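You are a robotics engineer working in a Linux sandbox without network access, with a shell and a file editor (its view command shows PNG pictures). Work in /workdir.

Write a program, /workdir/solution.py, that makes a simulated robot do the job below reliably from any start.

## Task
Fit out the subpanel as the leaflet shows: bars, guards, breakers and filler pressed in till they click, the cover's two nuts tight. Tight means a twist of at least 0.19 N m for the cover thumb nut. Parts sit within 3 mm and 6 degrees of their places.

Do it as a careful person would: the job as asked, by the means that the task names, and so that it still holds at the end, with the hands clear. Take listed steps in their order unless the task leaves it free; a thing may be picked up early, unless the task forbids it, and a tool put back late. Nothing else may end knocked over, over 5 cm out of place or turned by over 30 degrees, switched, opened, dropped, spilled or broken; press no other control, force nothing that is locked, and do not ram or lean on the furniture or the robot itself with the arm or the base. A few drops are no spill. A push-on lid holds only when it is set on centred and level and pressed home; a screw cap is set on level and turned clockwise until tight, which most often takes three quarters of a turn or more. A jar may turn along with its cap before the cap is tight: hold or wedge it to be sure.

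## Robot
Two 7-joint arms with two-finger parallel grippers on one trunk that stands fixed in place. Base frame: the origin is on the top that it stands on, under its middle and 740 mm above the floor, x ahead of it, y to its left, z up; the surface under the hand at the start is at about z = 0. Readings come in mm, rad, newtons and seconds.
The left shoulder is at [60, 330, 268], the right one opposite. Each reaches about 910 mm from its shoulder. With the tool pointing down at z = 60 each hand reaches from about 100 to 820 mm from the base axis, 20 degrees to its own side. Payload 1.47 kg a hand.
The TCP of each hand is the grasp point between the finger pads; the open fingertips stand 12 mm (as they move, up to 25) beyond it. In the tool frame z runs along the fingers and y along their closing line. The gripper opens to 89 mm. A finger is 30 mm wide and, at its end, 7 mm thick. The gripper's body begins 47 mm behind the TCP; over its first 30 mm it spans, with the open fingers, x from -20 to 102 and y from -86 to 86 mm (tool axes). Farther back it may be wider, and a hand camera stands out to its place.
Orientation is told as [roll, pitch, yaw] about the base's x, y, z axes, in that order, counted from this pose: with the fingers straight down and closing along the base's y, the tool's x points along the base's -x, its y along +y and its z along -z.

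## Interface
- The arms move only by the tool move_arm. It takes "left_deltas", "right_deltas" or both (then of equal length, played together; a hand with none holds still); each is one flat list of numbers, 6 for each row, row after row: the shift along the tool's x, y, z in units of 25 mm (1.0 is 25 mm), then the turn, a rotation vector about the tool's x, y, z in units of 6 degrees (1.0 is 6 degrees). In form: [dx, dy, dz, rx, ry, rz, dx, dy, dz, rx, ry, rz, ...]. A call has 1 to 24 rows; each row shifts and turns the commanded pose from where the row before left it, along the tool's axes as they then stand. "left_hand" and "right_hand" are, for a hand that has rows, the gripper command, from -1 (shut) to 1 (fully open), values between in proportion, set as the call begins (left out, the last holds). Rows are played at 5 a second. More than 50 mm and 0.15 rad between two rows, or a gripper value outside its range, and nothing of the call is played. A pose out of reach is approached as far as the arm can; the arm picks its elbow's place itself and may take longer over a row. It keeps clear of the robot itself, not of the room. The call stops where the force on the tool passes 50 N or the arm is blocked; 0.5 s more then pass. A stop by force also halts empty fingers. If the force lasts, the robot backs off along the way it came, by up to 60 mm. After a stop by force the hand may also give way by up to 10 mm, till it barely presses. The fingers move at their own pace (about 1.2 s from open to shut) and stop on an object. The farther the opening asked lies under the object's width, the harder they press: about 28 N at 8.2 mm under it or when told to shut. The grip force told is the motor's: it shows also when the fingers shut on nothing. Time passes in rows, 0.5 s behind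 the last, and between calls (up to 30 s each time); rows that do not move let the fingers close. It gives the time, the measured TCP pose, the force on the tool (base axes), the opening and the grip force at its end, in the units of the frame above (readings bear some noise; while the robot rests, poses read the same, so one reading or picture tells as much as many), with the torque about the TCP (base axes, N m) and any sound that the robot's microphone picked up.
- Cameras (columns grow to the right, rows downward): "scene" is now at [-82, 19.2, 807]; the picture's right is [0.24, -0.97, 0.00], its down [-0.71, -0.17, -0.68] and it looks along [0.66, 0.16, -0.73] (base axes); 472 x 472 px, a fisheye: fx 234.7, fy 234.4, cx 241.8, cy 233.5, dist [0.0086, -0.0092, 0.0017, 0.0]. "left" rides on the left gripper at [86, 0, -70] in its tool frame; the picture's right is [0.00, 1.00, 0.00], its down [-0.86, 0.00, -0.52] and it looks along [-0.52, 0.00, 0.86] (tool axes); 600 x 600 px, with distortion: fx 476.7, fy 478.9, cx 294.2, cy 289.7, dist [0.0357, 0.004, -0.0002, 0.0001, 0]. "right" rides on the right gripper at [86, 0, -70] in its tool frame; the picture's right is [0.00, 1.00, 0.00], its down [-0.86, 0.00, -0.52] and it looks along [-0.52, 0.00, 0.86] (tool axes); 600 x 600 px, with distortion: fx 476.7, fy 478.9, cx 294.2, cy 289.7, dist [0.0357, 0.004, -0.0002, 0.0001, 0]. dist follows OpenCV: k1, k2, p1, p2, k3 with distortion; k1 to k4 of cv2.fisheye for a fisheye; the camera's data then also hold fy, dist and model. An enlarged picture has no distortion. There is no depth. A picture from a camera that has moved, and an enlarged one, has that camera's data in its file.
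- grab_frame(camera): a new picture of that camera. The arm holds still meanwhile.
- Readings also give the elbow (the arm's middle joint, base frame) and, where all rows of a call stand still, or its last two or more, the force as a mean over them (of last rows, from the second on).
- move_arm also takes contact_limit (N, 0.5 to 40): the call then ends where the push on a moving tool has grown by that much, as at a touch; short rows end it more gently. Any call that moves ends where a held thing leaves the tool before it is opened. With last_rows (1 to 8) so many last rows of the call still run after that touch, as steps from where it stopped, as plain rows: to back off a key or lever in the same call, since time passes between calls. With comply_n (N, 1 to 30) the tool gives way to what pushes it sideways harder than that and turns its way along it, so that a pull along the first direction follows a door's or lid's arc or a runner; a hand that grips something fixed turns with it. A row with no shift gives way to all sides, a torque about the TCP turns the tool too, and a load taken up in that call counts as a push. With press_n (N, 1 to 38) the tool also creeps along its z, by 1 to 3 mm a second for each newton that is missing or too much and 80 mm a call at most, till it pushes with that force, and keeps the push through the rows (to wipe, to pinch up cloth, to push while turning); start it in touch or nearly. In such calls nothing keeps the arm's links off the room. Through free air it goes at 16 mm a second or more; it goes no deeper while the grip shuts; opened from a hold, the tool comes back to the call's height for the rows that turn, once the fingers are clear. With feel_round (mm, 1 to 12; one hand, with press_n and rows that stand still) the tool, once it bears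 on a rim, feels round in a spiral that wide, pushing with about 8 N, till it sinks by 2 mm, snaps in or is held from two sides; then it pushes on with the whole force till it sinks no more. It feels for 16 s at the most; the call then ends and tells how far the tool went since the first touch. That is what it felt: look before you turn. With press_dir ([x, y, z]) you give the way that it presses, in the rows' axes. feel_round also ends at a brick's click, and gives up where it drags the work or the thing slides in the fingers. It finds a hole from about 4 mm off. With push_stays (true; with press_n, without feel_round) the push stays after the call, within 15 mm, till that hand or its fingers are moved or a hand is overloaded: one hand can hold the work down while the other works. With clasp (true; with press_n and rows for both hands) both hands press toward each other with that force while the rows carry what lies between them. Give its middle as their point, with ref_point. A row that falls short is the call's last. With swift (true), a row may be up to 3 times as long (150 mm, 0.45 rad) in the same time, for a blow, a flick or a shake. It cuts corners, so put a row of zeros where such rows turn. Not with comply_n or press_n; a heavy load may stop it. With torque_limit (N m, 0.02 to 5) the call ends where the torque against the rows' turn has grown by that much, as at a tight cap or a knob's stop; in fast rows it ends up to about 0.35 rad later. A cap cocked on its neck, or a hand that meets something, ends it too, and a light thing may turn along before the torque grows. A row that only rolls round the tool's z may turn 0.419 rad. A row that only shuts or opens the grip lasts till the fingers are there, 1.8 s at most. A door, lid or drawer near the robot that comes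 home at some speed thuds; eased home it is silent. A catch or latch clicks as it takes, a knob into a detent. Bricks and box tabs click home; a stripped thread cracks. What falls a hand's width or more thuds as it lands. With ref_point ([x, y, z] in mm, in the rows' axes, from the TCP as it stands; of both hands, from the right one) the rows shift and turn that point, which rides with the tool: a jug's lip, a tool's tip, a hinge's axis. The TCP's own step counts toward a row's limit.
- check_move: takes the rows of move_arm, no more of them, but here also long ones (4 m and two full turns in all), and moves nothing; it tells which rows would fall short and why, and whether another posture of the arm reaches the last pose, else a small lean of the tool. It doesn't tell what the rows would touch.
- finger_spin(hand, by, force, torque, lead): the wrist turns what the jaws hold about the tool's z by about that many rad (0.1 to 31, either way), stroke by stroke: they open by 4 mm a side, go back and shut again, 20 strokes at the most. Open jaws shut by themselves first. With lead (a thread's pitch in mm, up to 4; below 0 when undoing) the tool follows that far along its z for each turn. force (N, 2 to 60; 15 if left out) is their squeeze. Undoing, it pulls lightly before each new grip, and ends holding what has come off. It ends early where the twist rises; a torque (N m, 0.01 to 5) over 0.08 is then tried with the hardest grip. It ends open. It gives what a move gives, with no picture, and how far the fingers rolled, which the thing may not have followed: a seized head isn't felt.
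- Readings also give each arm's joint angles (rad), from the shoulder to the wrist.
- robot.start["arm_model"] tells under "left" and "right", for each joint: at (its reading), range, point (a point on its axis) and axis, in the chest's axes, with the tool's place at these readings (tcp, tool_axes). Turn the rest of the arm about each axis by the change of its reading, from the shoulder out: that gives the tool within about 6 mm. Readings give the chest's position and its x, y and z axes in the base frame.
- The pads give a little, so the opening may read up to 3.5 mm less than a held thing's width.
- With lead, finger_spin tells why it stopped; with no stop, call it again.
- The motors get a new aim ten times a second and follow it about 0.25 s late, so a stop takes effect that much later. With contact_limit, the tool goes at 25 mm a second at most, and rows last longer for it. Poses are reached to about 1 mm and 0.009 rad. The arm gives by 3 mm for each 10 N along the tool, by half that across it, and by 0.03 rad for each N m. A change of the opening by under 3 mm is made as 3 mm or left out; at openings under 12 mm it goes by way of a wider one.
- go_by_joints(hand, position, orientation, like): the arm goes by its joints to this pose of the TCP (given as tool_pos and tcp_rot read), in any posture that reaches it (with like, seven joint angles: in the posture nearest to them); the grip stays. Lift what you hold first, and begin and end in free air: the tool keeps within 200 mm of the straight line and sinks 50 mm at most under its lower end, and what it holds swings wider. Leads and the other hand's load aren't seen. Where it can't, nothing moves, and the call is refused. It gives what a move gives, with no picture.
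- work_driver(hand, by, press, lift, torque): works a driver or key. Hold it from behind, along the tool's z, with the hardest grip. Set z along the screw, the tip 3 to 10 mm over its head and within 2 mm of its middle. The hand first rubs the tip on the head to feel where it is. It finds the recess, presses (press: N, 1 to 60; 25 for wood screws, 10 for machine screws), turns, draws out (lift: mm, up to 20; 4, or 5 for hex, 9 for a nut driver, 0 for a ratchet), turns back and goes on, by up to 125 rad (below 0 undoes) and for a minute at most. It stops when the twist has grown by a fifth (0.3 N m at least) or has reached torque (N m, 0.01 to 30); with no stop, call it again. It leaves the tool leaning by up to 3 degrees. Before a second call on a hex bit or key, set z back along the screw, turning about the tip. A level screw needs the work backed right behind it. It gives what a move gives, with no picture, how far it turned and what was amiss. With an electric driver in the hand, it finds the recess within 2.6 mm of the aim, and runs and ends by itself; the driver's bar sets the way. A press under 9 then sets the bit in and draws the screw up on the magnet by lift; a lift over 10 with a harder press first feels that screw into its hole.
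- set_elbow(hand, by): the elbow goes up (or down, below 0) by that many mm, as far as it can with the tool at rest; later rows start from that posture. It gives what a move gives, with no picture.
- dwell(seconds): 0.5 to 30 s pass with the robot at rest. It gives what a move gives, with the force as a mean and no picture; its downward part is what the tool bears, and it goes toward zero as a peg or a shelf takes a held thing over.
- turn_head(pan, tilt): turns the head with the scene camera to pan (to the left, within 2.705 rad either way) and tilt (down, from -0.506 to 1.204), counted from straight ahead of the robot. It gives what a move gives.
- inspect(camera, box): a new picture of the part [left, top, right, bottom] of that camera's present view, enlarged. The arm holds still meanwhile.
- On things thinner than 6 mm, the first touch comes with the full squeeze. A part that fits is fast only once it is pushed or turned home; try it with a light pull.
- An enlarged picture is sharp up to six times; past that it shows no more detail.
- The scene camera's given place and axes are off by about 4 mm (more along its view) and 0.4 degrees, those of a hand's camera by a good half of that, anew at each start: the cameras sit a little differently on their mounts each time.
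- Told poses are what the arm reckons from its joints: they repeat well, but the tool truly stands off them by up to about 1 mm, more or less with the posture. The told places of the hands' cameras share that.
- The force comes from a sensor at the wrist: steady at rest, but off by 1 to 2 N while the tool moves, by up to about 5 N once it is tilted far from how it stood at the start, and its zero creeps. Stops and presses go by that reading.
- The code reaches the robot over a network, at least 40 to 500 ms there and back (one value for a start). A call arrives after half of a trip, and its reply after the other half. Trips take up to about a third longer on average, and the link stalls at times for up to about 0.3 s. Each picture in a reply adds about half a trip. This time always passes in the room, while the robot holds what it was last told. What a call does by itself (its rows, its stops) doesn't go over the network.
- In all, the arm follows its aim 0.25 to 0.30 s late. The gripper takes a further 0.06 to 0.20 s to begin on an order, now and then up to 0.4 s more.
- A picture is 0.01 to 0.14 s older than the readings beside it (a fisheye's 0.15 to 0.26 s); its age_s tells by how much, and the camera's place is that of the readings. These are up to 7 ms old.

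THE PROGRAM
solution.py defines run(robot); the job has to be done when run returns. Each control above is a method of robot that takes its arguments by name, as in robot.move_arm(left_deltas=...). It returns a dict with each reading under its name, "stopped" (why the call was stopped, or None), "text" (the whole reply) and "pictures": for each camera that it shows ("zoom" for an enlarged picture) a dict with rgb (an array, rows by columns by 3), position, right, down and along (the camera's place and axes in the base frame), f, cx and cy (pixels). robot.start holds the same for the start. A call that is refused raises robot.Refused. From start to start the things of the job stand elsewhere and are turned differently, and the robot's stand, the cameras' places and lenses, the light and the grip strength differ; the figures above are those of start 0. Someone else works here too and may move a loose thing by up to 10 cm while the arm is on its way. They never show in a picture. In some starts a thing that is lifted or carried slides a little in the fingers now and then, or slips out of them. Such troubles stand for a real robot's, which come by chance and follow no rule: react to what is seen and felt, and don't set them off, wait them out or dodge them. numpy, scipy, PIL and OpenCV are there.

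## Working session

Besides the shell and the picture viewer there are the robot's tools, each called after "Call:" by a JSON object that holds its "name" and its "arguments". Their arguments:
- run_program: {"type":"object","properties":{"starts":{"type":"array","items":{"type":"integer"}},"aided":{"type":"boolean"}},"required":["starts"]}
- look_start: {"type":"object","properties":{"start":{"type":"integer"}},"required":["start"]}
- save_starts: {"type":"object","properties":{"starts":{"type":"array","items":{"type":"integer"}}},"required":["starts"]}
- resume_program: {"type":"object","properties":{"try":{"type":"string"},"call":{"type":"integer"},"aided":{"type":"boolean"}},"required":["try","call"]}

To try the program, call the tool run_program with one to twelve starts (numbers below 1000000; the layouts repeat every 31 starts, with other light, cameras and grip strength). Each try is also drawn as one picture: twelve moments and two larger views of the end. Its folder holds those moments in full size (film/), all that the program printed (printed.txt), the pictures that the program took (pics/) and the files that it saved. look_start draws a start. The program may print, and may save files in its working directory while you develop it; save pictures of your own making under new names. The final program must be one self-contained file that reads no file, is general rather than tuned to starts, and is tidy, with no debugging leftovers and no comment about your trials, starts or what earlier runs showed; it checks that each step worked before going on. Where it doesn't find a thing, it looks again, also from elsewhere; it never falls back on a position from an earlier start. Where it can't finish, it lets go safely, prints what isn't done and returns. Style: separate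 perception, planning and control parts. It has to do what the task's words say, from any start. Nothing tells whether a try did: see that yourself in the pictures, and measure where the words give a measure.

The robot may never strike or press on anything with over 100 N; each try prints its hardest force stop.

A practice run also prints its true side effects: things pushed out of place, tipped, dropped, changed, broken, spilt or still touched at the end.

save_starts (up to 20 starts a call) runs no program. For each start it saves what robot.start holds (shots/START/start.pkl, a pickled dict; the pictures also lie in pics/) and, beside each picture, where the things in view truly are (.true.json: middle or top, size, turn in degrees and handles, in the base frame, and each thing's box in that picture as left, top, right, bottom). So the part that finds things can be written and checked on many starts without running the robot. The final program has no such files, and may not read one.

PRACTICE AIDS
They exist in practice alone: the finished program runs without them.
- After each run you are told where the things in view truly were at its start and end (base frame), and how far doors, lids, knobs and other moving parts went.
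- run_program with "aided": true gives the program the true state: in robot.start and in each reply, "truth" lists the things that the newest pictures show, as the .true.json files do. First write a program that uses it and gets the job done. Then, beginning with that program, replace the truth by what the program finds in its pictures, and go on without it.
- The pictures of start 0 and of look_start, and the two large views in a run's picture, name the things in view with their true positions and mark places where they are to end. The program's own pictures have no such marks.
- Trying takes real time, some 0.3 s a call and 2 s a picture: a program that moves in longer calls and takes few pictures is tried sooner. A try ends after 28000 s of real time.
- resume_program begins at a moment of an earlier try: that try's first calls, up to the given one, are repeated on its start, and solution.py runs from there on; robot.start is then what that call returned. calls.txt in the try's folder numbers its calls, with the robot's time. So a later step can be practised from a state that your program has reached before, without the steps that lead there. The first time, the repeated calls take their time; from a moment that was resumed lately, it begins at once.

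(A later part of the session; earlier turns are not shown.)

```bash
cd /workdir; cat src/c_matching.py src/d_scene.py
```

```text
# =============================================================================
# Perception, part 1: pictures, and matching shapes to their edges
# =============================================================================


def fill(image, points, value=1):
    """Paints the convex hull of these points."""
    cv2.fillConvexPoly(image, cv2.convexHull(np.rint(np.clip(points, -3e4, 3e4) * 8).astype(np.int32)), value, shift=3)


def widen(image, by):
    """Spreads the highest values of an image by so many pixels; below 0, the lowest."""
    size = 2 * round(abs(by)) + 1
    disc = cv2.getStructuringElement(cv2.MORPH_ELLIPSE, (size, size))
    return (cv2.dilate if by > 0 else cv2.erode)(image.astype(np.uint8) if image.dtype == bool else image, disc)


class View:
    """An undistorted picture of a hand's camera; mount is the camera's true pose, counted from the told one."""

    def __init__(self, picture, camera="", mount=np.eye(4), blockers=()):
        self.camera, self.rgb, self.f = camera, np.asarray(picture["rgb"]), picture["f"]
        self.centre = np.array([picture["cx"], picture["cy"]])
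        self.size = len(self.rgb[0]), len(self.rgb)
        axes = np.array([picture["right"], picture["down"], picture["along"]]).T
        self.told = pose(picture["position"], Rotation.from_matrix(axes).as_matrix())
        self.pose, self.tool = self.told @ mount, self.told @ inverse(CAMERA)
        self.blockers = list(blockers)  # (shape, pose) of known things that may hide others
        self.tone = cv2.GaussianBlur(np.sqrt(self.rgb.astype(np.float32) / 255), (0, 0), 0.7)

    def pixels(self, points):
        """Pixels of points in the camera's frame."""
        return points[..., :2] / np.maximum(points[..., 2:], 1.0) * self.f + self.centre

    def project(self, points):
        return self.pixels(apply(inverse(self.pose), points))

    def ground(self, pixels, height=0.0):
        """Where the rays of these pixels meet a level plane."""
        rays = (np.asarray(pixels, float) - self.centre) / self.f
        rays = np.concatenate([rays, np.ones_like(rays[..., :1])], -1) @ self.pose[:3, :3].T
        return self.pose[:3, 3] + rays * (height - self.pose[2, 3]) / np.minimum(rays[..., 2:], -0.02)

    def inside(self, pixels, margin=2):
        return ((pixels > margin) & (pixels < np.subtract(self.size, 1 + margin))).all(-1)

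    def blocked(self, points, own=None):
        """Which points lie behind the known things; own: the (shape, pose) that they belong to."""
        hidden = np.zeros(len(points), bool)
        for shape, T in self.blockers:
            if not (own and shape is own[0] and norm(T[:3, 3] - own[1][:3, 3]) < (15 if shape.high[0] < 100 else 100)):
                back = inverse(T)
                hidden |= shape.hides(apply(back, self.pose[:3, 3]), apply(back, points), 0.3)
        return hidden

    def outline(self, solids, T, grow=0):
        """The pixels that these solids cover, and so many more all round."""
        mask = np.zeros(self.size[::-1], np.uint8)
        for solid in solids:
            corners = apply(inverse(self.pose) @ T, solid)
            ahead, behind = corners[corners[:, 2] >= 20], corners[corners[:, 2] < 20]
            cuts = behind + (ahead[:, None] - behind) * (20 - behind[:, 2:]) / (ahead[:, None, 2:] - behind[:, 2:])
            if len(ahead):
                fill(mask, self.pixels(np.vstack([ahead, cuts.reshape(-1, 3)])))
        return widen(mask, grow) > 0

    def sample(self, pixels, image=None):
        image = self.tone if image is None else image
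        rows = pixels.reshape(len(pixels), -1, 2).astype(np.float32)
        values = cv2.remap(image, rows, None, cv2.INTER_LINEAR, borderMode=cv2.BORDER_REPLICATE)
        return values.reshape(pixels.shape[:-1] + image.shape[2:])


class Edges:
    """The picture's edges that run beside the visible edge pieces of a shape."""

    def __init__(self, view, shape, T, reach):
        """T is the shape's pose in the camera's frame; reach is how far to look, in mm."""
        index = shape.visible(inverse(T)[:3, 3])
        middle, half = apply(T, shape.middle[index]), shape.half[index] @ T[:3, :3].T
        at = view.pixels(middle)
        run = view.pixels(middle + 0.8 * half) - at
        keep = view.inside(at, 4) & (middle[:, 2] > 30) & (norm(run) > 1.0)
        keep[keep] = ~view.blocked(apply(view.pose, middle[keep]), (shape, view.pose @ T))
        self.view, self.index, self.points = view, index[keep], shape.middle[index[keep]]
        self.at, self.across = at[keep], unit(run[keep])[:, ::-1] * (1, -1)
        self.pixel = middle[keep, 2] / view.f  # mm for each pixel
        self.weight = np.minimum(1, norm(run[keep]) * self.pixel / 2.5)
        self.offset, self.strength = np.zeros((2, len(self.at), 1))
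        if len(self.at):
            self._find_peaks(run[keep], reach)

    def _find_peaks(self, run, reach):
        count = int(np.clip(2 * reach / np.median(self.pixel), 8, 160))
        steps = np.arange(-count - 2, count + 3) / 2
        along = np.linspace(-1, 1, 7)[:, None] * run[:, None, None]
        profile = self.view.sample(self.at[:, None, None] + steps[:, None, None] * self.across[:, None, None] + along)
        profile = profile.mean(2)
        slope = norm(profile[:, 2:] - profile[:, :-2])
        before, here, after = slope[:, :-2], slope[:, 1:-1], slope[:, 2:]
        peak = (here > before) & (here >= after)
        offset = steps[2:-2] + 0.25 * (after - before) / np.maximum(2 * here - before - after, 1e-6)
        strength = np.where(peak, here ** 2 / (here ** 2 + 0.015 ** 2), 0) * (0.75 + 0.25 * here / (here + 0.05))
        best = np.argsort(-strength, axis=1)[:, :4 + count // 8]
        self.offset = np.take_along_axis(np.where(peak, offset, 0), best, 1) * self.pixel[:, None]
        self.strength = np.take_along_axis(strength, best, 1)

    def moved(self, T):
        """How far each piece moves across itself, in mm, if the shape has this pose instead."""
        return ((self.view.pixels(apply(T, self.points)) - self.at) * self.across).sum(1) * self.pixel

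    def likeness(self, moved, blur):
        """For pieces moved by so much: how well they lie on each of the edges found."""
        width = np.hypot(blur, 0.55 * self.pixel).reshape((-1,) + (1,) * moved.ndim)
        spread = (len(self.at),) + (1,) * (moved.ndim - 1) + (self.offset.shape[1],)
        gap = (moved[..., None] - self.offset.reshape(spread)) / width
        return self.strength.reshape(spread) * np.exp(-0.5 * gap ** 2)


class Match:
    """Finds the numbers x for which shapes lie best on the edges of pictures.

    Each term is (view, shape, place); place(x) is the shape's pose in that view's camera.
    """

    def __init__(self, terms, spread, start=None):
        self.terms, self.spread = terms, np.asarray(spread, float)
        self.x = np.zeros(len(spread)) if start is None else np.array(start, float)
        self.support = self.seen = 0.0
        self.doubt = self.spread.copy()

    def _measure(self, reach):
        self.edges = [Edges(view, shape, place(self.x), reach) for view, shape, place in self.terms]
        steps = np.diag(self.spread * 1e-3)
        self.slopes = [np.stack([e.moved(place(self.x + step)) * 1e3 for step in steps], 1)
                       for e, (_, _, place) in zip(self.edges, self.terms)]
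        return sum(len(e.at) for e in self.edges) >= 4

    def search(self, reach, tries=1500):
        """Look for the best fit among all that move the edges by up to about reach mm."""
        if not self._measure(reach):
            return self
        rng = np.random.default_rng(0)
        slopes = np.vstack(self.slopes)
        values, axes = np.linalg.eigh(slopes.T @ slopes / len(slopes))
        scale = np.sqrt(np.maximum(values, 1e-9))
        grid = np.linspace(-reach, reach, 161)
        rows = np.arange(len(slopes))[:, None]
        best, width = np.zeros((1, len(self.x))), reach / 2.5
        while width > 0.15:
            table = np.vstack([e.weight[:, None] * e.likeness(np.tile(grid, (len(e.at), 1)), 0.15 + width / 4).max(2)
                               for e in self.edges])
            table[:, (0, -1)] = 0
            jitter = rng.standard_normal((tries, len(self.x))) * np.minimum(1, width / scale)
            trials = np.vstack([best, best[np.arange(tries) % len(best)] + jitter @ axes.T])
            cells = np.clip(np.rint((slopes @ trials.T / reach + 1) * 80), 0, 160).astype(int)
            score = table[rows, cells].mean(0) - 0.002 * ((trials + self.x / self.spread) ** 2).sum(1)
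            best, width = trials[np.argsort(-score)[:40]], width * 0.6
        self.x = self.x + best[0] * self.spread
        return self

    def refine(self, blurs=(0.5, 0.3, 0.15)):
        """Settle on the nearest edges; support then tells what share of the pieces lie on one."""
        for blur in blurs:
            if not self._measure(4 * blur + 1):
                self.support = self.seen = 0.0
                return self
            step = np.zeros(len(self.x))
            for _ in range(6):
                normal, pull = np.eye(len(step)), -self.x / self.spread
                for e, slopes in zip(self.edges, self.slopes):
                    like = e.likeness(slopes @ step, blur)
                    like *= (e.weight / (like.sum(1) + 0.1) / (0.3 ** 2 + e.pixel ** 2))[:, None]
                    normal += slopes.T @ (slopes * like.sum(1)[:, None])
                    pull = pull + slopes.T @ (like * e.offset).sum(1)
                step = np.linalg.solve(normal, pull)
            self.x = self.x + step * self.spread
        self.doubt = np.sqrt(np.diag(np.linalg.inv(normal))) * self.spread
        self.fits = [e.likeness(slopes @ step, 0.3).max(1, initial=0) for e, slopes in zip(self.edges, self.slopes)]
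        self.seen = sum(e.weight.sum() for e in self.edges)
        self.support = sum(e.weight @ fit for e, fit in zip(self.edges, self.fits)) / self.seen
        return self



# =============================================================================
# Perception, part 2: which things lie where on the mat
# =============================================================================

TINTS = np.array([[1 / 3, 1 / 3, 1 / 3], [-0.85, 1, -0.15], [0, 1, -1]], np.float32).T  # lightness, green, yellow

# How each paint differs from the mat beside it, and by how much that varies, in the tints above
PAINTS = {
    "dark": ((-0.46, -0.18, -0.19), (0.28, 0.05, 0.08)),
    "steel": ((-0.4, -0.17, -0.2), (0.4, 0.05, 0.08)),
    "grey": ((0.52, -0.16, -0.21), (0.2, 0.05, 0.07)),
    "white": ((0.78, -0.16, -0.17), (0.25, 0.05, 0.07)),
    "silver": ((0.45, -0.14, -0.19), (0.4, 0.07, 0.08)),
    "brass": ((0.12, -0.24, 0.52), (0.4, 0.07, 0.14)),
    "yellow": ((0.25, -0.14, 0.92), (0.35, 0.06, 0.27)),
    "button": ((0.1, -0.15, 0.4), (0.5, 0.08, 0.4)),
    "blue": ((0.0, 0.12, -0.72), (0.3, 0.12, 0.15)),
    "red": ((-0.12, -0.93, -0.1), (0.3, 0.2, 0.1)),
}
MAT = np.array([4.5, 0.09, 0.31])  # roughly: each camera's own figure is found from here


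def paint_cost(paint, colour, trust_in_light=1.0):
    middle, spread = PAINTS[paint]
    return float(((colour - middle) / spread) ** 2 @ (trust_in_light, 1, 1))


def first(entry):
    return entry[0]


class Thing:
    def __init__(self, kind, T, loose=True):
        self.kind, self.pose, self.loose = kind, T, loose
        self.troubles = 0  # how often it couldn't be taken

    @property
    def middle(self):
        return apply(self.pose, self.kind.middle)


def telltale(view, kind, T):
    """For a bar: 1 if its top in this pose shows the row of screws, -1 if it is bare, 0 if it is out of sight."""
    if kind not in BARS:
        return 0.0
    screws, eye, ramp = round(kind.shape.high[0] / 7), apply(inverse(T), view.pose[:3, 3]), unit(np.arange(28) - 13.5)[:, None]
    ripples = []
    for y, z in itertools.product((-3, 0, 3), (16.4, 17)):
        line = np.array([(x, y, 17) for x in np.arange(0.25 - 7 * screws, 7 * screws, 0.5)])
        points = apply(T, line + (z - 17) * Z)
        pixels = view.project(points)
        seen = view.inside(pixels) & ~view.blocked(points, (kind.shape, T)) & ~kind.shape.hides(eye, line, -0.1)
        rows = view.sample(pixels).reshape(screws, 28, 3)[seen.reshape(screws, 28).all(1)]  # one row for each screw
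        if len(rows) > 1:
            rows = rows - rows.mean(1, keepdims=True) - ramp * (rows * ramp).sum(1, keepdims=True)
            ripples.append(((rows.sum(0) ** 2).sum() - (rows ** 2).sum()) / (28 * len(rows) * (len(rows) - 1)))
    return float(np.clip(math.sqrt(max(0, *ripples)) / 0.015 - 2, -1, 1)) if ripples else 0.0


class Finder:
    """Explains what a picture shows against the mat, by the outlines, edges and colours of things."""

    def __init__(self, view, mat):
        self.view = view
        colour = np.log(cv2.GaussianBlur(view.rgb.astype(np.float32), (0, 0), 0.8) + 8) @ TINTS
        some = colour[::4, ::4].reshape(-1, 3)
        for _ in range(5):
            alike = (np.abs(some - mat) < (9, 0.07, 0.14)).all(1)
            if alike.mean() > 0.15:
                mat = np.median(some[alike], 0)
        self.mat, self.colour = mat, colour - mat
        self.glare = (view.rgb.max(2) >= 225) & (self.colour[..., 0] > 0.5)
        self.bare = (np.hypot(self.colour[..., 1] / 0.085, self.colour[..., 2] / 0.17) < 1) & ~self.glare
        self.hidden = np.pad(np.zeros(np.subtract(self.bare.shape, 4), bool), 2, constant_values=True)
        for shape, T in view.blockers:
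            self.hidden |= view.outline(shape.solids, T, 5)
        self.bare &= ~self.hidden
        self.filled = np.where(self.bare, -1, ~self.hidden).astype(np.float32)  # 1: a thing, -1: the mat, 0: can't tell

    def scale(self, point):
        """Pixels for each mm at this point."""
        return self.view.f / max(apply(inverse(self.view.pose), point)[2], 50)

    def explain(self, thing, margin=3.0):
        covered = self.view.outline(thing.kind.shape.solids, thing.pose, 1 + margin * self.scale(thing.pose[:3, 3]))
        self.filled[covered & (self.filled > 0)] = 0

    def guesses(self, kind, rest, at, yaws=None):
        """(score, pose) of the two ways in which a thing near this pixel would fill its outline best."""
        view, height = self.view, apply(rest, kind.middle)[2]
        spot = view.ground(at, height)
        cell = max(1.4, kind.radius / 24) * self.scale(spot)
        half = 48 if kind.radius > 25 else 24
        grid = np.mgrid[-half:half, -half:half].T * cell + at
        window = view.sample(grid, cv2.blur(self.filled, (math.ceil(cell),) * 2)) * view.inside(grid, 0)
        spectrum = cv2.dft(window.astype(np.float32))
        if yaws is None:
            yaws = np.arange(0, 2 * math.pi / (kind.repeat if rest[2, 2] > 0.9 else 1) - 1e-3, 10 * DEG)
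        solids, scores, poses, reach = kind.shape.solids[:8], [], [], round(0.45 * half)
        corners, ends = apply(rest, np.vstack(solids)), np.cumsum([len(solid) for solid in solids])[:-1]
< truncated lines 287-316 >
        near = (widen(labels, 12) > 0) & self.bare
        light = np.percentile(self.colour[near, 0], 70) if near.any() else 0.0
        colours = {}
        for paint in set(kind.paints):
            k = kind.paints.index(paint)
            rows, columns = np.nonzero((widen(labels == 1 + k, -1) > 0) & ~self.glare)
            pixels = np.transpose([columns, rows])[::1 + len(rows) // 100]
            pixels = pixels[~view.blocked(view.ground(pixels, apply(T, kind.shape.solids[k].mean(0))[2]), (kind.shape, T))]
            if len(pixels) >= 6:
                colours[paint] = np.median(self.colour[pixels[:, 1], pixels[:, 0]], 0) - (light, 0, 0)
        return colours

    def discord(self, kind, T):
        """How badly the colours suit such a thing."""
        return min(20.0, sum(min(paint_cost(paint, colour), 14) for paint, colour in self.colours(kind, T).items()))

    def best_sort(self, kind, T, bias=0.0):
        """The kind, among those of this shape, that the colours suit best."""
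        sorts = SLIM_BREAKERS if kind in SLIM_BREAKERS else [kind]
        return min(sorts, key=lambda sort: self.discord(sort, T) - bias * (sort is kind))

    def rate(self, kind, T, reach=4.0):
        """Fits a thing that rests on the table near this pose; gives (merit, thing)."""
        T, match = fit_on_table([self.view], kind, T, reach)
        shown, bare, spill = self.shares(kind, T)
        merit = match.support - 2 * bare - 0.7 * spill - 0.02 * self.discord(kind, T) - 2 * max(0, 0.7 - shown)
        return merit + 0.1 * telltale(self.view, kind, T), Thing(kind, T)

    def identify(self, at, kinds, likely=(), most=6):
        """(merit, thing) for what lies at this pixel, or None. likely: (kind, rest number) pairs besides the usual."""
        half = max(3, round(5 * self.scale(self.view.ground(at))))
        patch = tuple(slice(max(0, int(k) - half), max(0, int(k)) + half) for k in at[::-1])
        if self.glare[patch].mean() < 0.3:
            colour = np.median(self.colour[patch], (0, 1))
            kinds = [kind for kind in kinds if min(paint_cost(paint, colour, 0.2) for paint in kind.paints) < 20]
        ways = [(kind, number) for kind in kinds for number in range(len(kind.rests))]
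        rated = []
        for odd in (False, True):
            guesses = [(score, kind, T) for kind, number in ways if odd == (number >= kind.usual and (kind, number) not in likely)
                       for score, T in self.guesses(kind, kind.rests[number], at) if score > 0.4]
            guesses = [(score - 0.01 * self.discord(kind, T), kind, T) for score, kind, T in sorted(guesses, key=first, reverse=True)[:4 * most]]
            guesses.sort(key=first, reverse=True)
            for score, kind, T in guesses[:most]:
                if score > guesses[0][0] - 0.15:
                    merit, thing = self.rate(kind, T)
                    rated.append((merit - 0.12 * odd, thing))
            if rated and max(map(first, rated)) > 0.3:
                break
        if not rated:
            return None
        best = max(rated, key=first)[1]
        kind = self.best_sort(best.kind, best.pose)
        return max((self.rate(kind, best.pose @ flip) for flip in [np.eye(4)] + kind.flips), key=first)


def fit_on_table(views, kind, T, reach=0.0):
    """The pose, slid and turned on the table, in which a thing lies best on the pictures' edges."""
    middle = apply(T, kind.middle)
    start = shift(-middle[0], -middle[1]) @ T

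    def placed(x):
        return flat(middle[0] + x[0], middle[1] + x[1], x[2]) @ start
    size = max(reach, 2.0)
    match = Match([(view, kind.shape, lambda x, back=inverse(view.pose): back @ placed(x)) for view in views],
                  (size, size, size / kind.radius if kind.repeat < 24 or abs(T[2, 2]) < 0.9 else 1e-4))
    if reach:
        match.search(reach, 500)
    return placed(match.refine().x), match


CELL = 2.0
CORNER = np.array([-200.0, -900.0])
CELLS = np.mgrid[:500, :1000].transpose(1, 2, 0) * CELL + CORNER  # the x and y of each cell of the maps


def cells(points):
    """The index into the maps of the cells under these points."""
    index = np.rint((np.asarray(points)[..., :2] - CORNER) / CELL).astype(int)
    return np.clip(index[..., 0], 0, 499), np.clip(index[..., 1], 0, 999)


def stamp(grid, points, value=1):
    fill(grid, ((np.asarray(points)[:, :2] - CORNER) / CELL)[:, ::-1], value)


def blobs(mask):
    """(area in square mm, mask) of each connected patch of a map."""
    count, labels, stats, _ = cv2.connectedComponentsWithStats(mask.astype(np.uint8))
    return [(stats[k, cv2.CC_STAT_AREA] * CELL ** 2, labels == k) for k in range(1, count)]


class World:
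    """What is known of the table: its things, where the mat was seen, and what is there but unexplained."""

    def __init__(self, columns):
        self.things, self.box, self.mats = list(columns), None, {}
        self.fitted = []  # the things that sit in the box
        self.puzzles = []  # spots where something was seen from near by but not made out
        self.clear, self.strange, self.suspect, self.table = np.zeros((4,) + CELLS.shape[:2], bool)

    def of_kind(self, kind):
        return [thing for thing in self.things if thing.kind is kind and thing.loose]

    @staticmethod
    def on_mat(thing):
        return apply(thing.pose, thing.kind.shape.corners)[:, 2].min() < 3

    def read(self, view):
        """Notes where a picture shows the mat, and gives its finder."""
        finder = Finder(view, self.mats.get(view.camera, MAT))
        self.mats[view.camera] = finder.mat
        self.clear |= self._spread(view, finder.bare) > 0.9
        solid = [patch for area, patch in blobs(widen(self.clear, -5)) if area > 6000]
        if solid:
            table = np.zeros(self.table.shape, np.uint8)
            stamp(table, CELLS[np.any(solid, 0)])
            self.table = widen(table, 5) > 0
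        return finder

    @staticmethod
    def _spread(view, image):
        """An image of the picture's size, laid out on the table."""
        pixels = view.project(np.dstack([CELLS, np.zeros(CELLS.shape[:2])]))
        return view.sample(pixels, image.astype(np.float32)) * view.inside(pixels)

    def prepare(self, finder, but=None):
        """Leaves in a finder only what is on the table and is not a known thing; gives each pixel's place."""
        view = finder.view
        ground = view.ground(np.mgrid[:view.size[0], :view.size[1]].T)
        finder.filled[~self.table[cells(ground)]] = 0
        for thing in self.things:
            if thing is not but:
                finder.explain(thing, 3 if thing.kind in PARTS + [BOX, COVER] else 12)
        return ground

    @staticmethod
    def _seeds(finder, ground, thinnest, area=True):
        """(pixel, radius in mm) of the thickest unexplained patches, one after the other."""
        view = finder.view
        size = ((ground - view.pose[:3, 3]) @ view.pose[:3, 2]) / view.f
        todo = (area & (size < 2.5)).astype(np.uint8)
        for _ in range(40):
            todo[finder.filled <= 0] = 0
            _, radius, _, at = cv2.minMaxLoc((cv2.distanceTransform(todo, cv2.DIST_L2, 3) * size).astype(np.float32))
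            if radius < thinnest:
                return
            yield np.array(at, float), radius
            cv2.circle(todo, at, round(max(1.6 * radius, 14) / size[at[::-1]]), 0, -1)

    def find_large(self, kind, finders, near=None):
        """Looks for the box, the cover or (near a given pose) the leaflet; adds it if it is found."""
        guesses, yaws = [], None if near is None else heading(near[:, 0]) + np.arange(-10, 11, 5) * DEG
        for finder in finders:
            seeds = [at for at, _ in itertools.islice(self._seeds(finder, self.prepare(finder), 25), 6)]
            for at in seeds if near is None else [finder.view.project(apply(near, kind.middle))]:
                if finder.view.inside(at, -200):
                    guesses += [(score, T, finder) for score, T in finder.guesses(kind, kind.rests[0], at, yaws)[:1]]
        rated = []
        for _, rough, finder in sorted(guesses, key=first, reverse=True)[:3]:
            for _, T in finder.guesses(kind, kind.rests[0], finder.view.project(apply(rough, kind.middle)), yaws):
                T, match = fit_on_table([finder.view], kind, fit_on_table([finder.view], kind, T, 20)[0], 4)
                _, bare, spill = finder.shares(kind, T)
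                rated.append((match.support - 2 * bare - 0.3 * spill, Thing(kind, T, loose=kind is COVER)))
        merit, thing = max(rated, key=first, default=(0, None))
        if merit < 0.15:
            return None
        self.things.append(thing)
        return thing

    def station(self, points):
        """Which points lie where this job's parts belong: beside the box and not at the next job."""
        return apply(inverse(self.box.pose), points)[..., 0] < 380

    def _recheck(self, finder):
        """Follows the loose things that a picture shows a little moved, and forgets those that are gone."""
        for thing in [thing for thing in self.things if thing.loose and self.on_mat(thing)]:
            shown, bare, _ = finder.shares(thing.kind, thing.pose)
            gone = bare > 0.3
            if not gone and shown + bare > 0.85 and finder.scale(thing.middle) > 0.9:
                T, match = fit_on_table([finder.view], thing.kind, thing.pose, 5)
                gone = match.support <= 0.3 and bare > 0.08
                if match.support > 0.3:
                    thing.pose = T
            if gone:
                self.things.remove(thing)
                self.forget(thing.middle, 110 + thing.kind.radius)

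    def update(self, finder, closer=None):
        """Brings the things and the maps up to date by a picture; closer(point) gives an enlarged view of what is new."""
        view, inland = finder.view, widen(self.table, -8) > 0
        self._recheck(finder)
        if closer and not any(thing.kind is COVER for thing in self.things):
            self.find_large(COVER, [finder])
        ground, shown = self.prepare(finder), self._spread(view, ~finder.hidden) > 0.9
        if closer:
            self.suspect &= ~shown
        patience = len(self.puzzles) + 6 if closer else 0
        for at, radius in self._seeds(finder, ground, 3, self.station(ground) & inland[cells(ground)]):
            point, found = view.ground(at, 10), None
            if 3.5 < radius < 45 and len(self.puzzles) < patience and sum(norm(point - spot) < 20 for spot in self.puzzles) < 3:
                near = self.enlarged(closer(point))
                found = near.identify(near.view.project(point), PARTS)
                if not found or found[0] < (0.22 if norm(at - view.centre) < 70 else 0.42):
                    self.puzzles.append(point)
                    found = None
            if found:
                self.things.append(found[1])
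                finder.explain(found[1])
            elif radius < 45:
                self.suspect |= norm(CELLS - point[:2]) < 10
        self.clear |= self._spread(view, finder.bare) > 0.9
        self.strange[shown] = (widen(widen(self._spread(view, finder.filled) > 0.9, -2), 2) > 0)[shown]
        self.strange &= inland & ~self.clear

    def forget(self, point, radius):
        """Takes the mat round a point as unseen."""
        self.clear &= norm(CELLS - point[:2]) > radius
        self.puzzles[:] = [spot for spot in self.puzzles if norm((spot - point)[:2]) > radius]

    def enlarged(self, view, but=None):
        finder = Finder(view, self.mats[view.camera])
        self.prepare(finder, but)
        return finder

    def unexplored(self, visited):
        """The middle of the place that is most likely to hold a part not yet found, or None."""
        covered = np.zeros(self.clear.shape, np.uint8)
        for thing in self.things:
            stamp(covered, apply(thing.pose, thing.kind.shape.corners))
        spots = np.dstack([CELLS, np.zeros(CELLS.shape[:2])])
        todo = (widen(self.table, -8) > 0) & self.station(spots) & (widen(covered, 3) == 0)
        for spot in visited:
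            todo &= norm(spots - spot) > 70
        for mask in (self.strange & todo, self.suspect & todo, ~self.clear & todo):
            mask = widen(mask, -3)
            if mask.any():
                return spots[np.unravel_index((cv2.blur(mask.astype(np.float32), (90, 90)) * mask).argmax(), mask.shape)]
        return None


def calibrate(views, things):
    """Corrects the box's pose and finds a camera's mount, from pictures of the box and the things in it."""
    centre = things[0].pose

    def moved(x):
        return centre @ flat(*x[:3]) @ inverse(centre)
    match = Match([(view, thing.kind.shape, lambda x, view=view, T=thing.pose: inverse(view.told @ nudge(x[3:])) @ moved(x) @ T)
                   for view in views for thing in things], (5, 5, 0.02, 2, 2, 3, 0.004, 0.004, 0.004))
    match.search(12).search(3).refine((0.8, 0.5, 0.3, 0.3))
    return moved(match.x), nudge(match.x[3:]), match


def fit_in_hand(view, kind, held, reach):
    """The pose in the tool's frame of a thing that may have slid and turned between the pads.

    Its distance from the camera shows poorly, so it is taken to have changed no more than its place across the sight.
    """
    back = inverse(view.pose) @ view.tool
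    sight = unit((apply(held, kind.middle) - CAMERA[:3, 3]) * (1, 0, 1))

    def slid(x):
        return about_pads(nudge(np.append(x[:3] @ [np.cross(Y, sight), Y, sight], x[3:]))) @ held

    def fit(depth):
        spread = np.multiply((1, 0.15, 0, 0.006, 0.03, 0.006), reach / 2) + (0, 0, depth, 0, 0, 0)
        return Match([(view, kind.shape, lambda x: back @ slid(x))], spread).search(reach).refine()
    match = fit(0.3)
    if abs(match.x[0]) > 1.2:
        match = fit(abs(match.x[0]) / 2)
    free = fit(reach / 2)
    match = free if free.support > match.support + 0.12 else match
    return slid(match.x), match


def fit_near(view, things, about, spread, reach):
    """The shift by which things stand off their poses, all together, as seen near a point."""
    back, about = inverse(view.pose), pose(about)

    def moved(x):
        return about @ nudge(x) @ inverse(about)
    match = Match([(view, thing.kind.shape, lambda x, T=thing.pose: back @ moved(x) @ T) for thing in things], spread)
    return moved(match.search(reach).refine().x), match


def fit_lying(view, kind, T, reach):
    """How well a thing that lies near this pose fits the picture, and the shift by which it does."""
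    spread = np.multiply((1, 1, 0, 0, 0, 1 / kind.radius if kind is not NUT else 1e-4), reach / 2) + (0, 0, 0.8, 0.003, 0.003, 0)
    change, match = fit_near(view, [Thing(kind, T)], apply(T, kind.middle), spread, reach)
    return match.support + 0.1 * telltale(view, kind, change @ T), change


def fit_box(view, things, about):
    return fit_near(view, things, about, (1.0, 1.0, 0.7, 0.003, 0.003, 0.004), 3)
```

```bash
cd /workdir; sed -n 88,135p src/d_scene.py; cat src/e_kinematics.py
```

```text
        self.filled[covered & (self.filled > 0)] = 0

    def guesses(self, kind, rest, at, yaws=None):
        """(score, pose) of the two ways in which a thing near this pixel would fill its outline best."""
        view, height = self.view, apply(rest, kind.middle)[2]
        spot = view.ground(at, height)
        cell = max(1.4, kind.radius / 24) * self.scale(spot)
        half = 48 if kind.radius > 25 else 24
        grid = np.mgrid[-half:half, -half:half].T * cell + at
        window = view.sample(grid, cv2.blur(self.filled, (math.ceil(cell),) * 2)) * view.inside(grid, 0)
        spectrum = cv2.dft(window.astype(np.float32))
        if yaws is None:
            yaws = np.arange(0, 2 * math.pi / (kind.repeat if rest[2, 2] > 0.9 else 1) - 1e-3, 10 * DEG)
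        solids, scores, poses, reach = kind.shape.solids[:8], [], [], round(0.45 * half)
        corners, ends = apply(rest, np.vstack(solids)), np.cumsum([len(solid) for solid in solids])[:-1]
        for yaw in yaws:
            inside = np.zeros(window.shape, np.uint8)
            for outline in np.split((view.project(apply(flat(*spot[:2], yaw), corners)) - at) / cell + half, ends):
                fill(inside, outline)
            kernel = (1.5 * inside - 0.5 * widen(inside, 3)).astype(np.float32)
            score = cv2.idft(cv2.mulSpectrums(spectrum, cv2.dft(kernel), 0, conjB=True), flags=cv2.DFT_SCALE | cv2.DFT_REAL_OUTPUT)
            _, best, _, where = cv2.minMaxLoc(np.roll(score, reach, (0, 1))[:2 * reach + 1, :2 * reach + 1])
            scores.append(best / max(np.abs(kernel).sum(), 1))
            poses.append(flat(*view.ground(at + (np.array(where) - reach) * cell, height)[:2], yaw) @ rest)
        peaks = np.nonzero((scores >= np.roll(scores, 1)) & (scores >= np.roll(scores, -1)))[0]
        return sorted(((scores[k], poses[k]) for k in peaks), key=first, reverse=True)[:2]

    def shares(self, kind, T):
        """What share of a thing's outline shows something, shows the mat, and spills over its border."""
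        view, scale = self.view, self.scale(apply(T, kind.middle))
        inside = view.outline(kind.shape.solids, T)
        core = widen(inside, -1 - 0.7 * scale) > 0
        ring = (widen(inside, 2 + 3.5 * scale) > 0) & (widen(inside, 1 + 1.2 * scale) == 0)
        in_view = view.inside(view.project(apply(T, kind.shape.middle))).mean()
        if not core.any() or not ring.any():
            return 0.0, 0.0, 0.0
        return in_view * (self.filled[core] > 0).mean(), in_view * self.bare[core].mean(), (self.filled[ring] > 0).mean()

    def colours(self, kind, T):
        """The colour that each paint of a thing shows, against the mat round it."""
        view = self.view
        labels = np.zeros(view.size[::-1], np.uint8)
        far = [-norm(apply(T, solid.mean(0)) - view.pose[:3, 3]) for solid in kind.shape.solids]
        for k in np.argsort(far):
            fill(labels, view.project(apply(T, kind.shape.solids[k])), 1 + kind.paints.index(kind.paints[k]))
        near = (widen(labels, 12) > 0) & self.bare
        light = np.percentile(self.colour[near, 0], 70) if near.any() else 0.0
        colours = {}

# =============================================================================
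# Planning, part 1: the arms' kinematics
# =============================================================================

FINGERS_DOWN = np.diag([-1.0, 1.0, -1.0])  # the tool's axes at zero roll, pitch and yaw


def tool_pose(position, angles):
    return pose(position, Rotation.from_euler("xyz", angles).as_matrix() @ FINGERS_DOWN)


def tool_angles(T):
    R = T[:3, :3] @ FINGERS_DOWN
    yaw = math.atan2(R[1, 0], R[0, 0])
    rest = flat(0, 0, -yaw)[:3, :3] @ R
    return [math.atan2(-rest[1, 2], rest[1, 1]), math.atan2(-rest[2, 0], rest[0, 0]), yaw]


class Kinematics:
    def __init__(self, start, side):
        model, chest = start["arm_model"][side], np.array(start["chest position"])
        self.zero = np.array(model["at"])
        self.low, self.high = np.array(model["range"]).T + [[0.06], [-0.06]]
        self.points, self.axes = np.array(model["point"]) + chest, unit(np.array(model["axis"]))
        self.tool = pose(np.array(model["tcp"]) + chest, Rotation.from_matrix(np.transpose(model["tool_axes"])).as_matrix())
        self.base, self.sense = self.points[0, :2], np.sign(self.axes[0, 2])
        self.cross = np.array([np.cross(np.eye(3), axis) for axis in self.axes])

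    def forward(self, joints):
        """Tool poses, and each joint's point and axis, for rows of joint angles."""
        angles = np.atleast_2d(joints) - self.zero
        rotation, offset = np.tile(np.eye(3), (len(angles), 1, 1)), np.zeros((len(angles), 3))
        points, axes = [], []
        for angle, point, axis, cross in zip(angles.T[..., None, None], self.points, self.axes, self.cross):
            points.append(rotation @ point + offset)
            axes.append(rotation @ axis)
            rotation = rotation @ (np.eye(3) + np.sin(angle) * cross + (1 - np.cos(angle)) * (cross @ cross))
            offset = points[-1] - rotation @ point
        tools = np.tile(np.eye(4), (len(angles), 1, 1))
        tools[:, :3, :3], tools[:, :3, 3] = rotation @ self.tool[:3, :3], rotation @ self.tool[:3, 3] + offset
        return tools, np.stack(points, 1), np.stack(axes, 1)

    def spine(self, joints):
        """Points along the middle of the forearm, and of the wrist."""
        tools, points, axes = self.forward(joints)
        back = axes[:, 4] * np.sign(((points[:, 3] - points[:, 4]) * axes[:, 4]).sum(1))[:, None]
        bulge = np.array([(0, 45), (60, 50), (120, 30)]) @ np.stack([back, axes[:, 5]], 1)  # the forearm bends round the wrist
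        return (points[:, 4, None] + np.hstack([np.arange(0, 301, 50)[:, None] * back[:, None], bulge]),
                tools[:, None, :3, 3] - np.arange(165, 260, 45)[:, None] * tools[:, None, :3, 2])

    def upright_posture(self, goals):
        """A first guess with the elbow up and the arm in one plane."""
        wrist = goals[:, :2, 3] - 250 * goals[:, :2, 2] - self.base
        swing = np.arctan2(wrist[:, 1], wrist[:, 0])
        yaw = np.arctan2(goals[:, 1, 0] + goals[:, 0, 1], goals[:, 0, 0] - goals[:, 1, 1])
        joints = np.tile([0, 0.2, 0, 1.9, 0, 1.05, 0], (len(goals), 1))
        joints[:, 0], joints[:, 6] = self.sense * swing, -self.sense * wrap(yaw - swing)
        return joints

    def solve(self, goals, seeds=None, rounds=40, elbow_up=True):
        """Joint angles for tool poses, and whether they reach them."""
        goals = np.reshape(goals, (-1, 4, 4))
        joints = self.upright_posture(goals) if seeds is None else np.broadcast_to(seeds, (len(goals), 7))
        for left in range(rounds, -1, -1):
            tools, points, axes = self.forward(joints)
            twist = Rotation.from_matrix(goals[:, :3, :3] @ tools[:, :3, :3].transpose(0, 2, 1)).as_rotvec()
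            error = np.hstack([(goals[:, :3, 3] - tools[:, :3, 3]) / 300, twist])
            if not left:
                return joints, norm(error) < 0.002
            slopes = np.concatenate([np.cross(axes, tools[:, None, :3, 3] - points) / 300, axes], 2)
            solver = slopes @ np.linalg.inv(slopes.transpose(0, 2, 1) @ slopes + 1e-3 * np.eye(6))
            drift = joints * [0, 0, -0.4, 0, 0, 0, 0] * (elbow_up and left > 8)
            step = drift + np.einsum("nij,nj->ni", solver, error - np.einsum("nij,ni->nj", slopes, drift))
            step *= np.minimum(1, 0.35 / np.maximum(np.abs(step).max(1, keepdims=True), 1e-9))
            joints = np.clip(joints + step, self.low, self.high)
```

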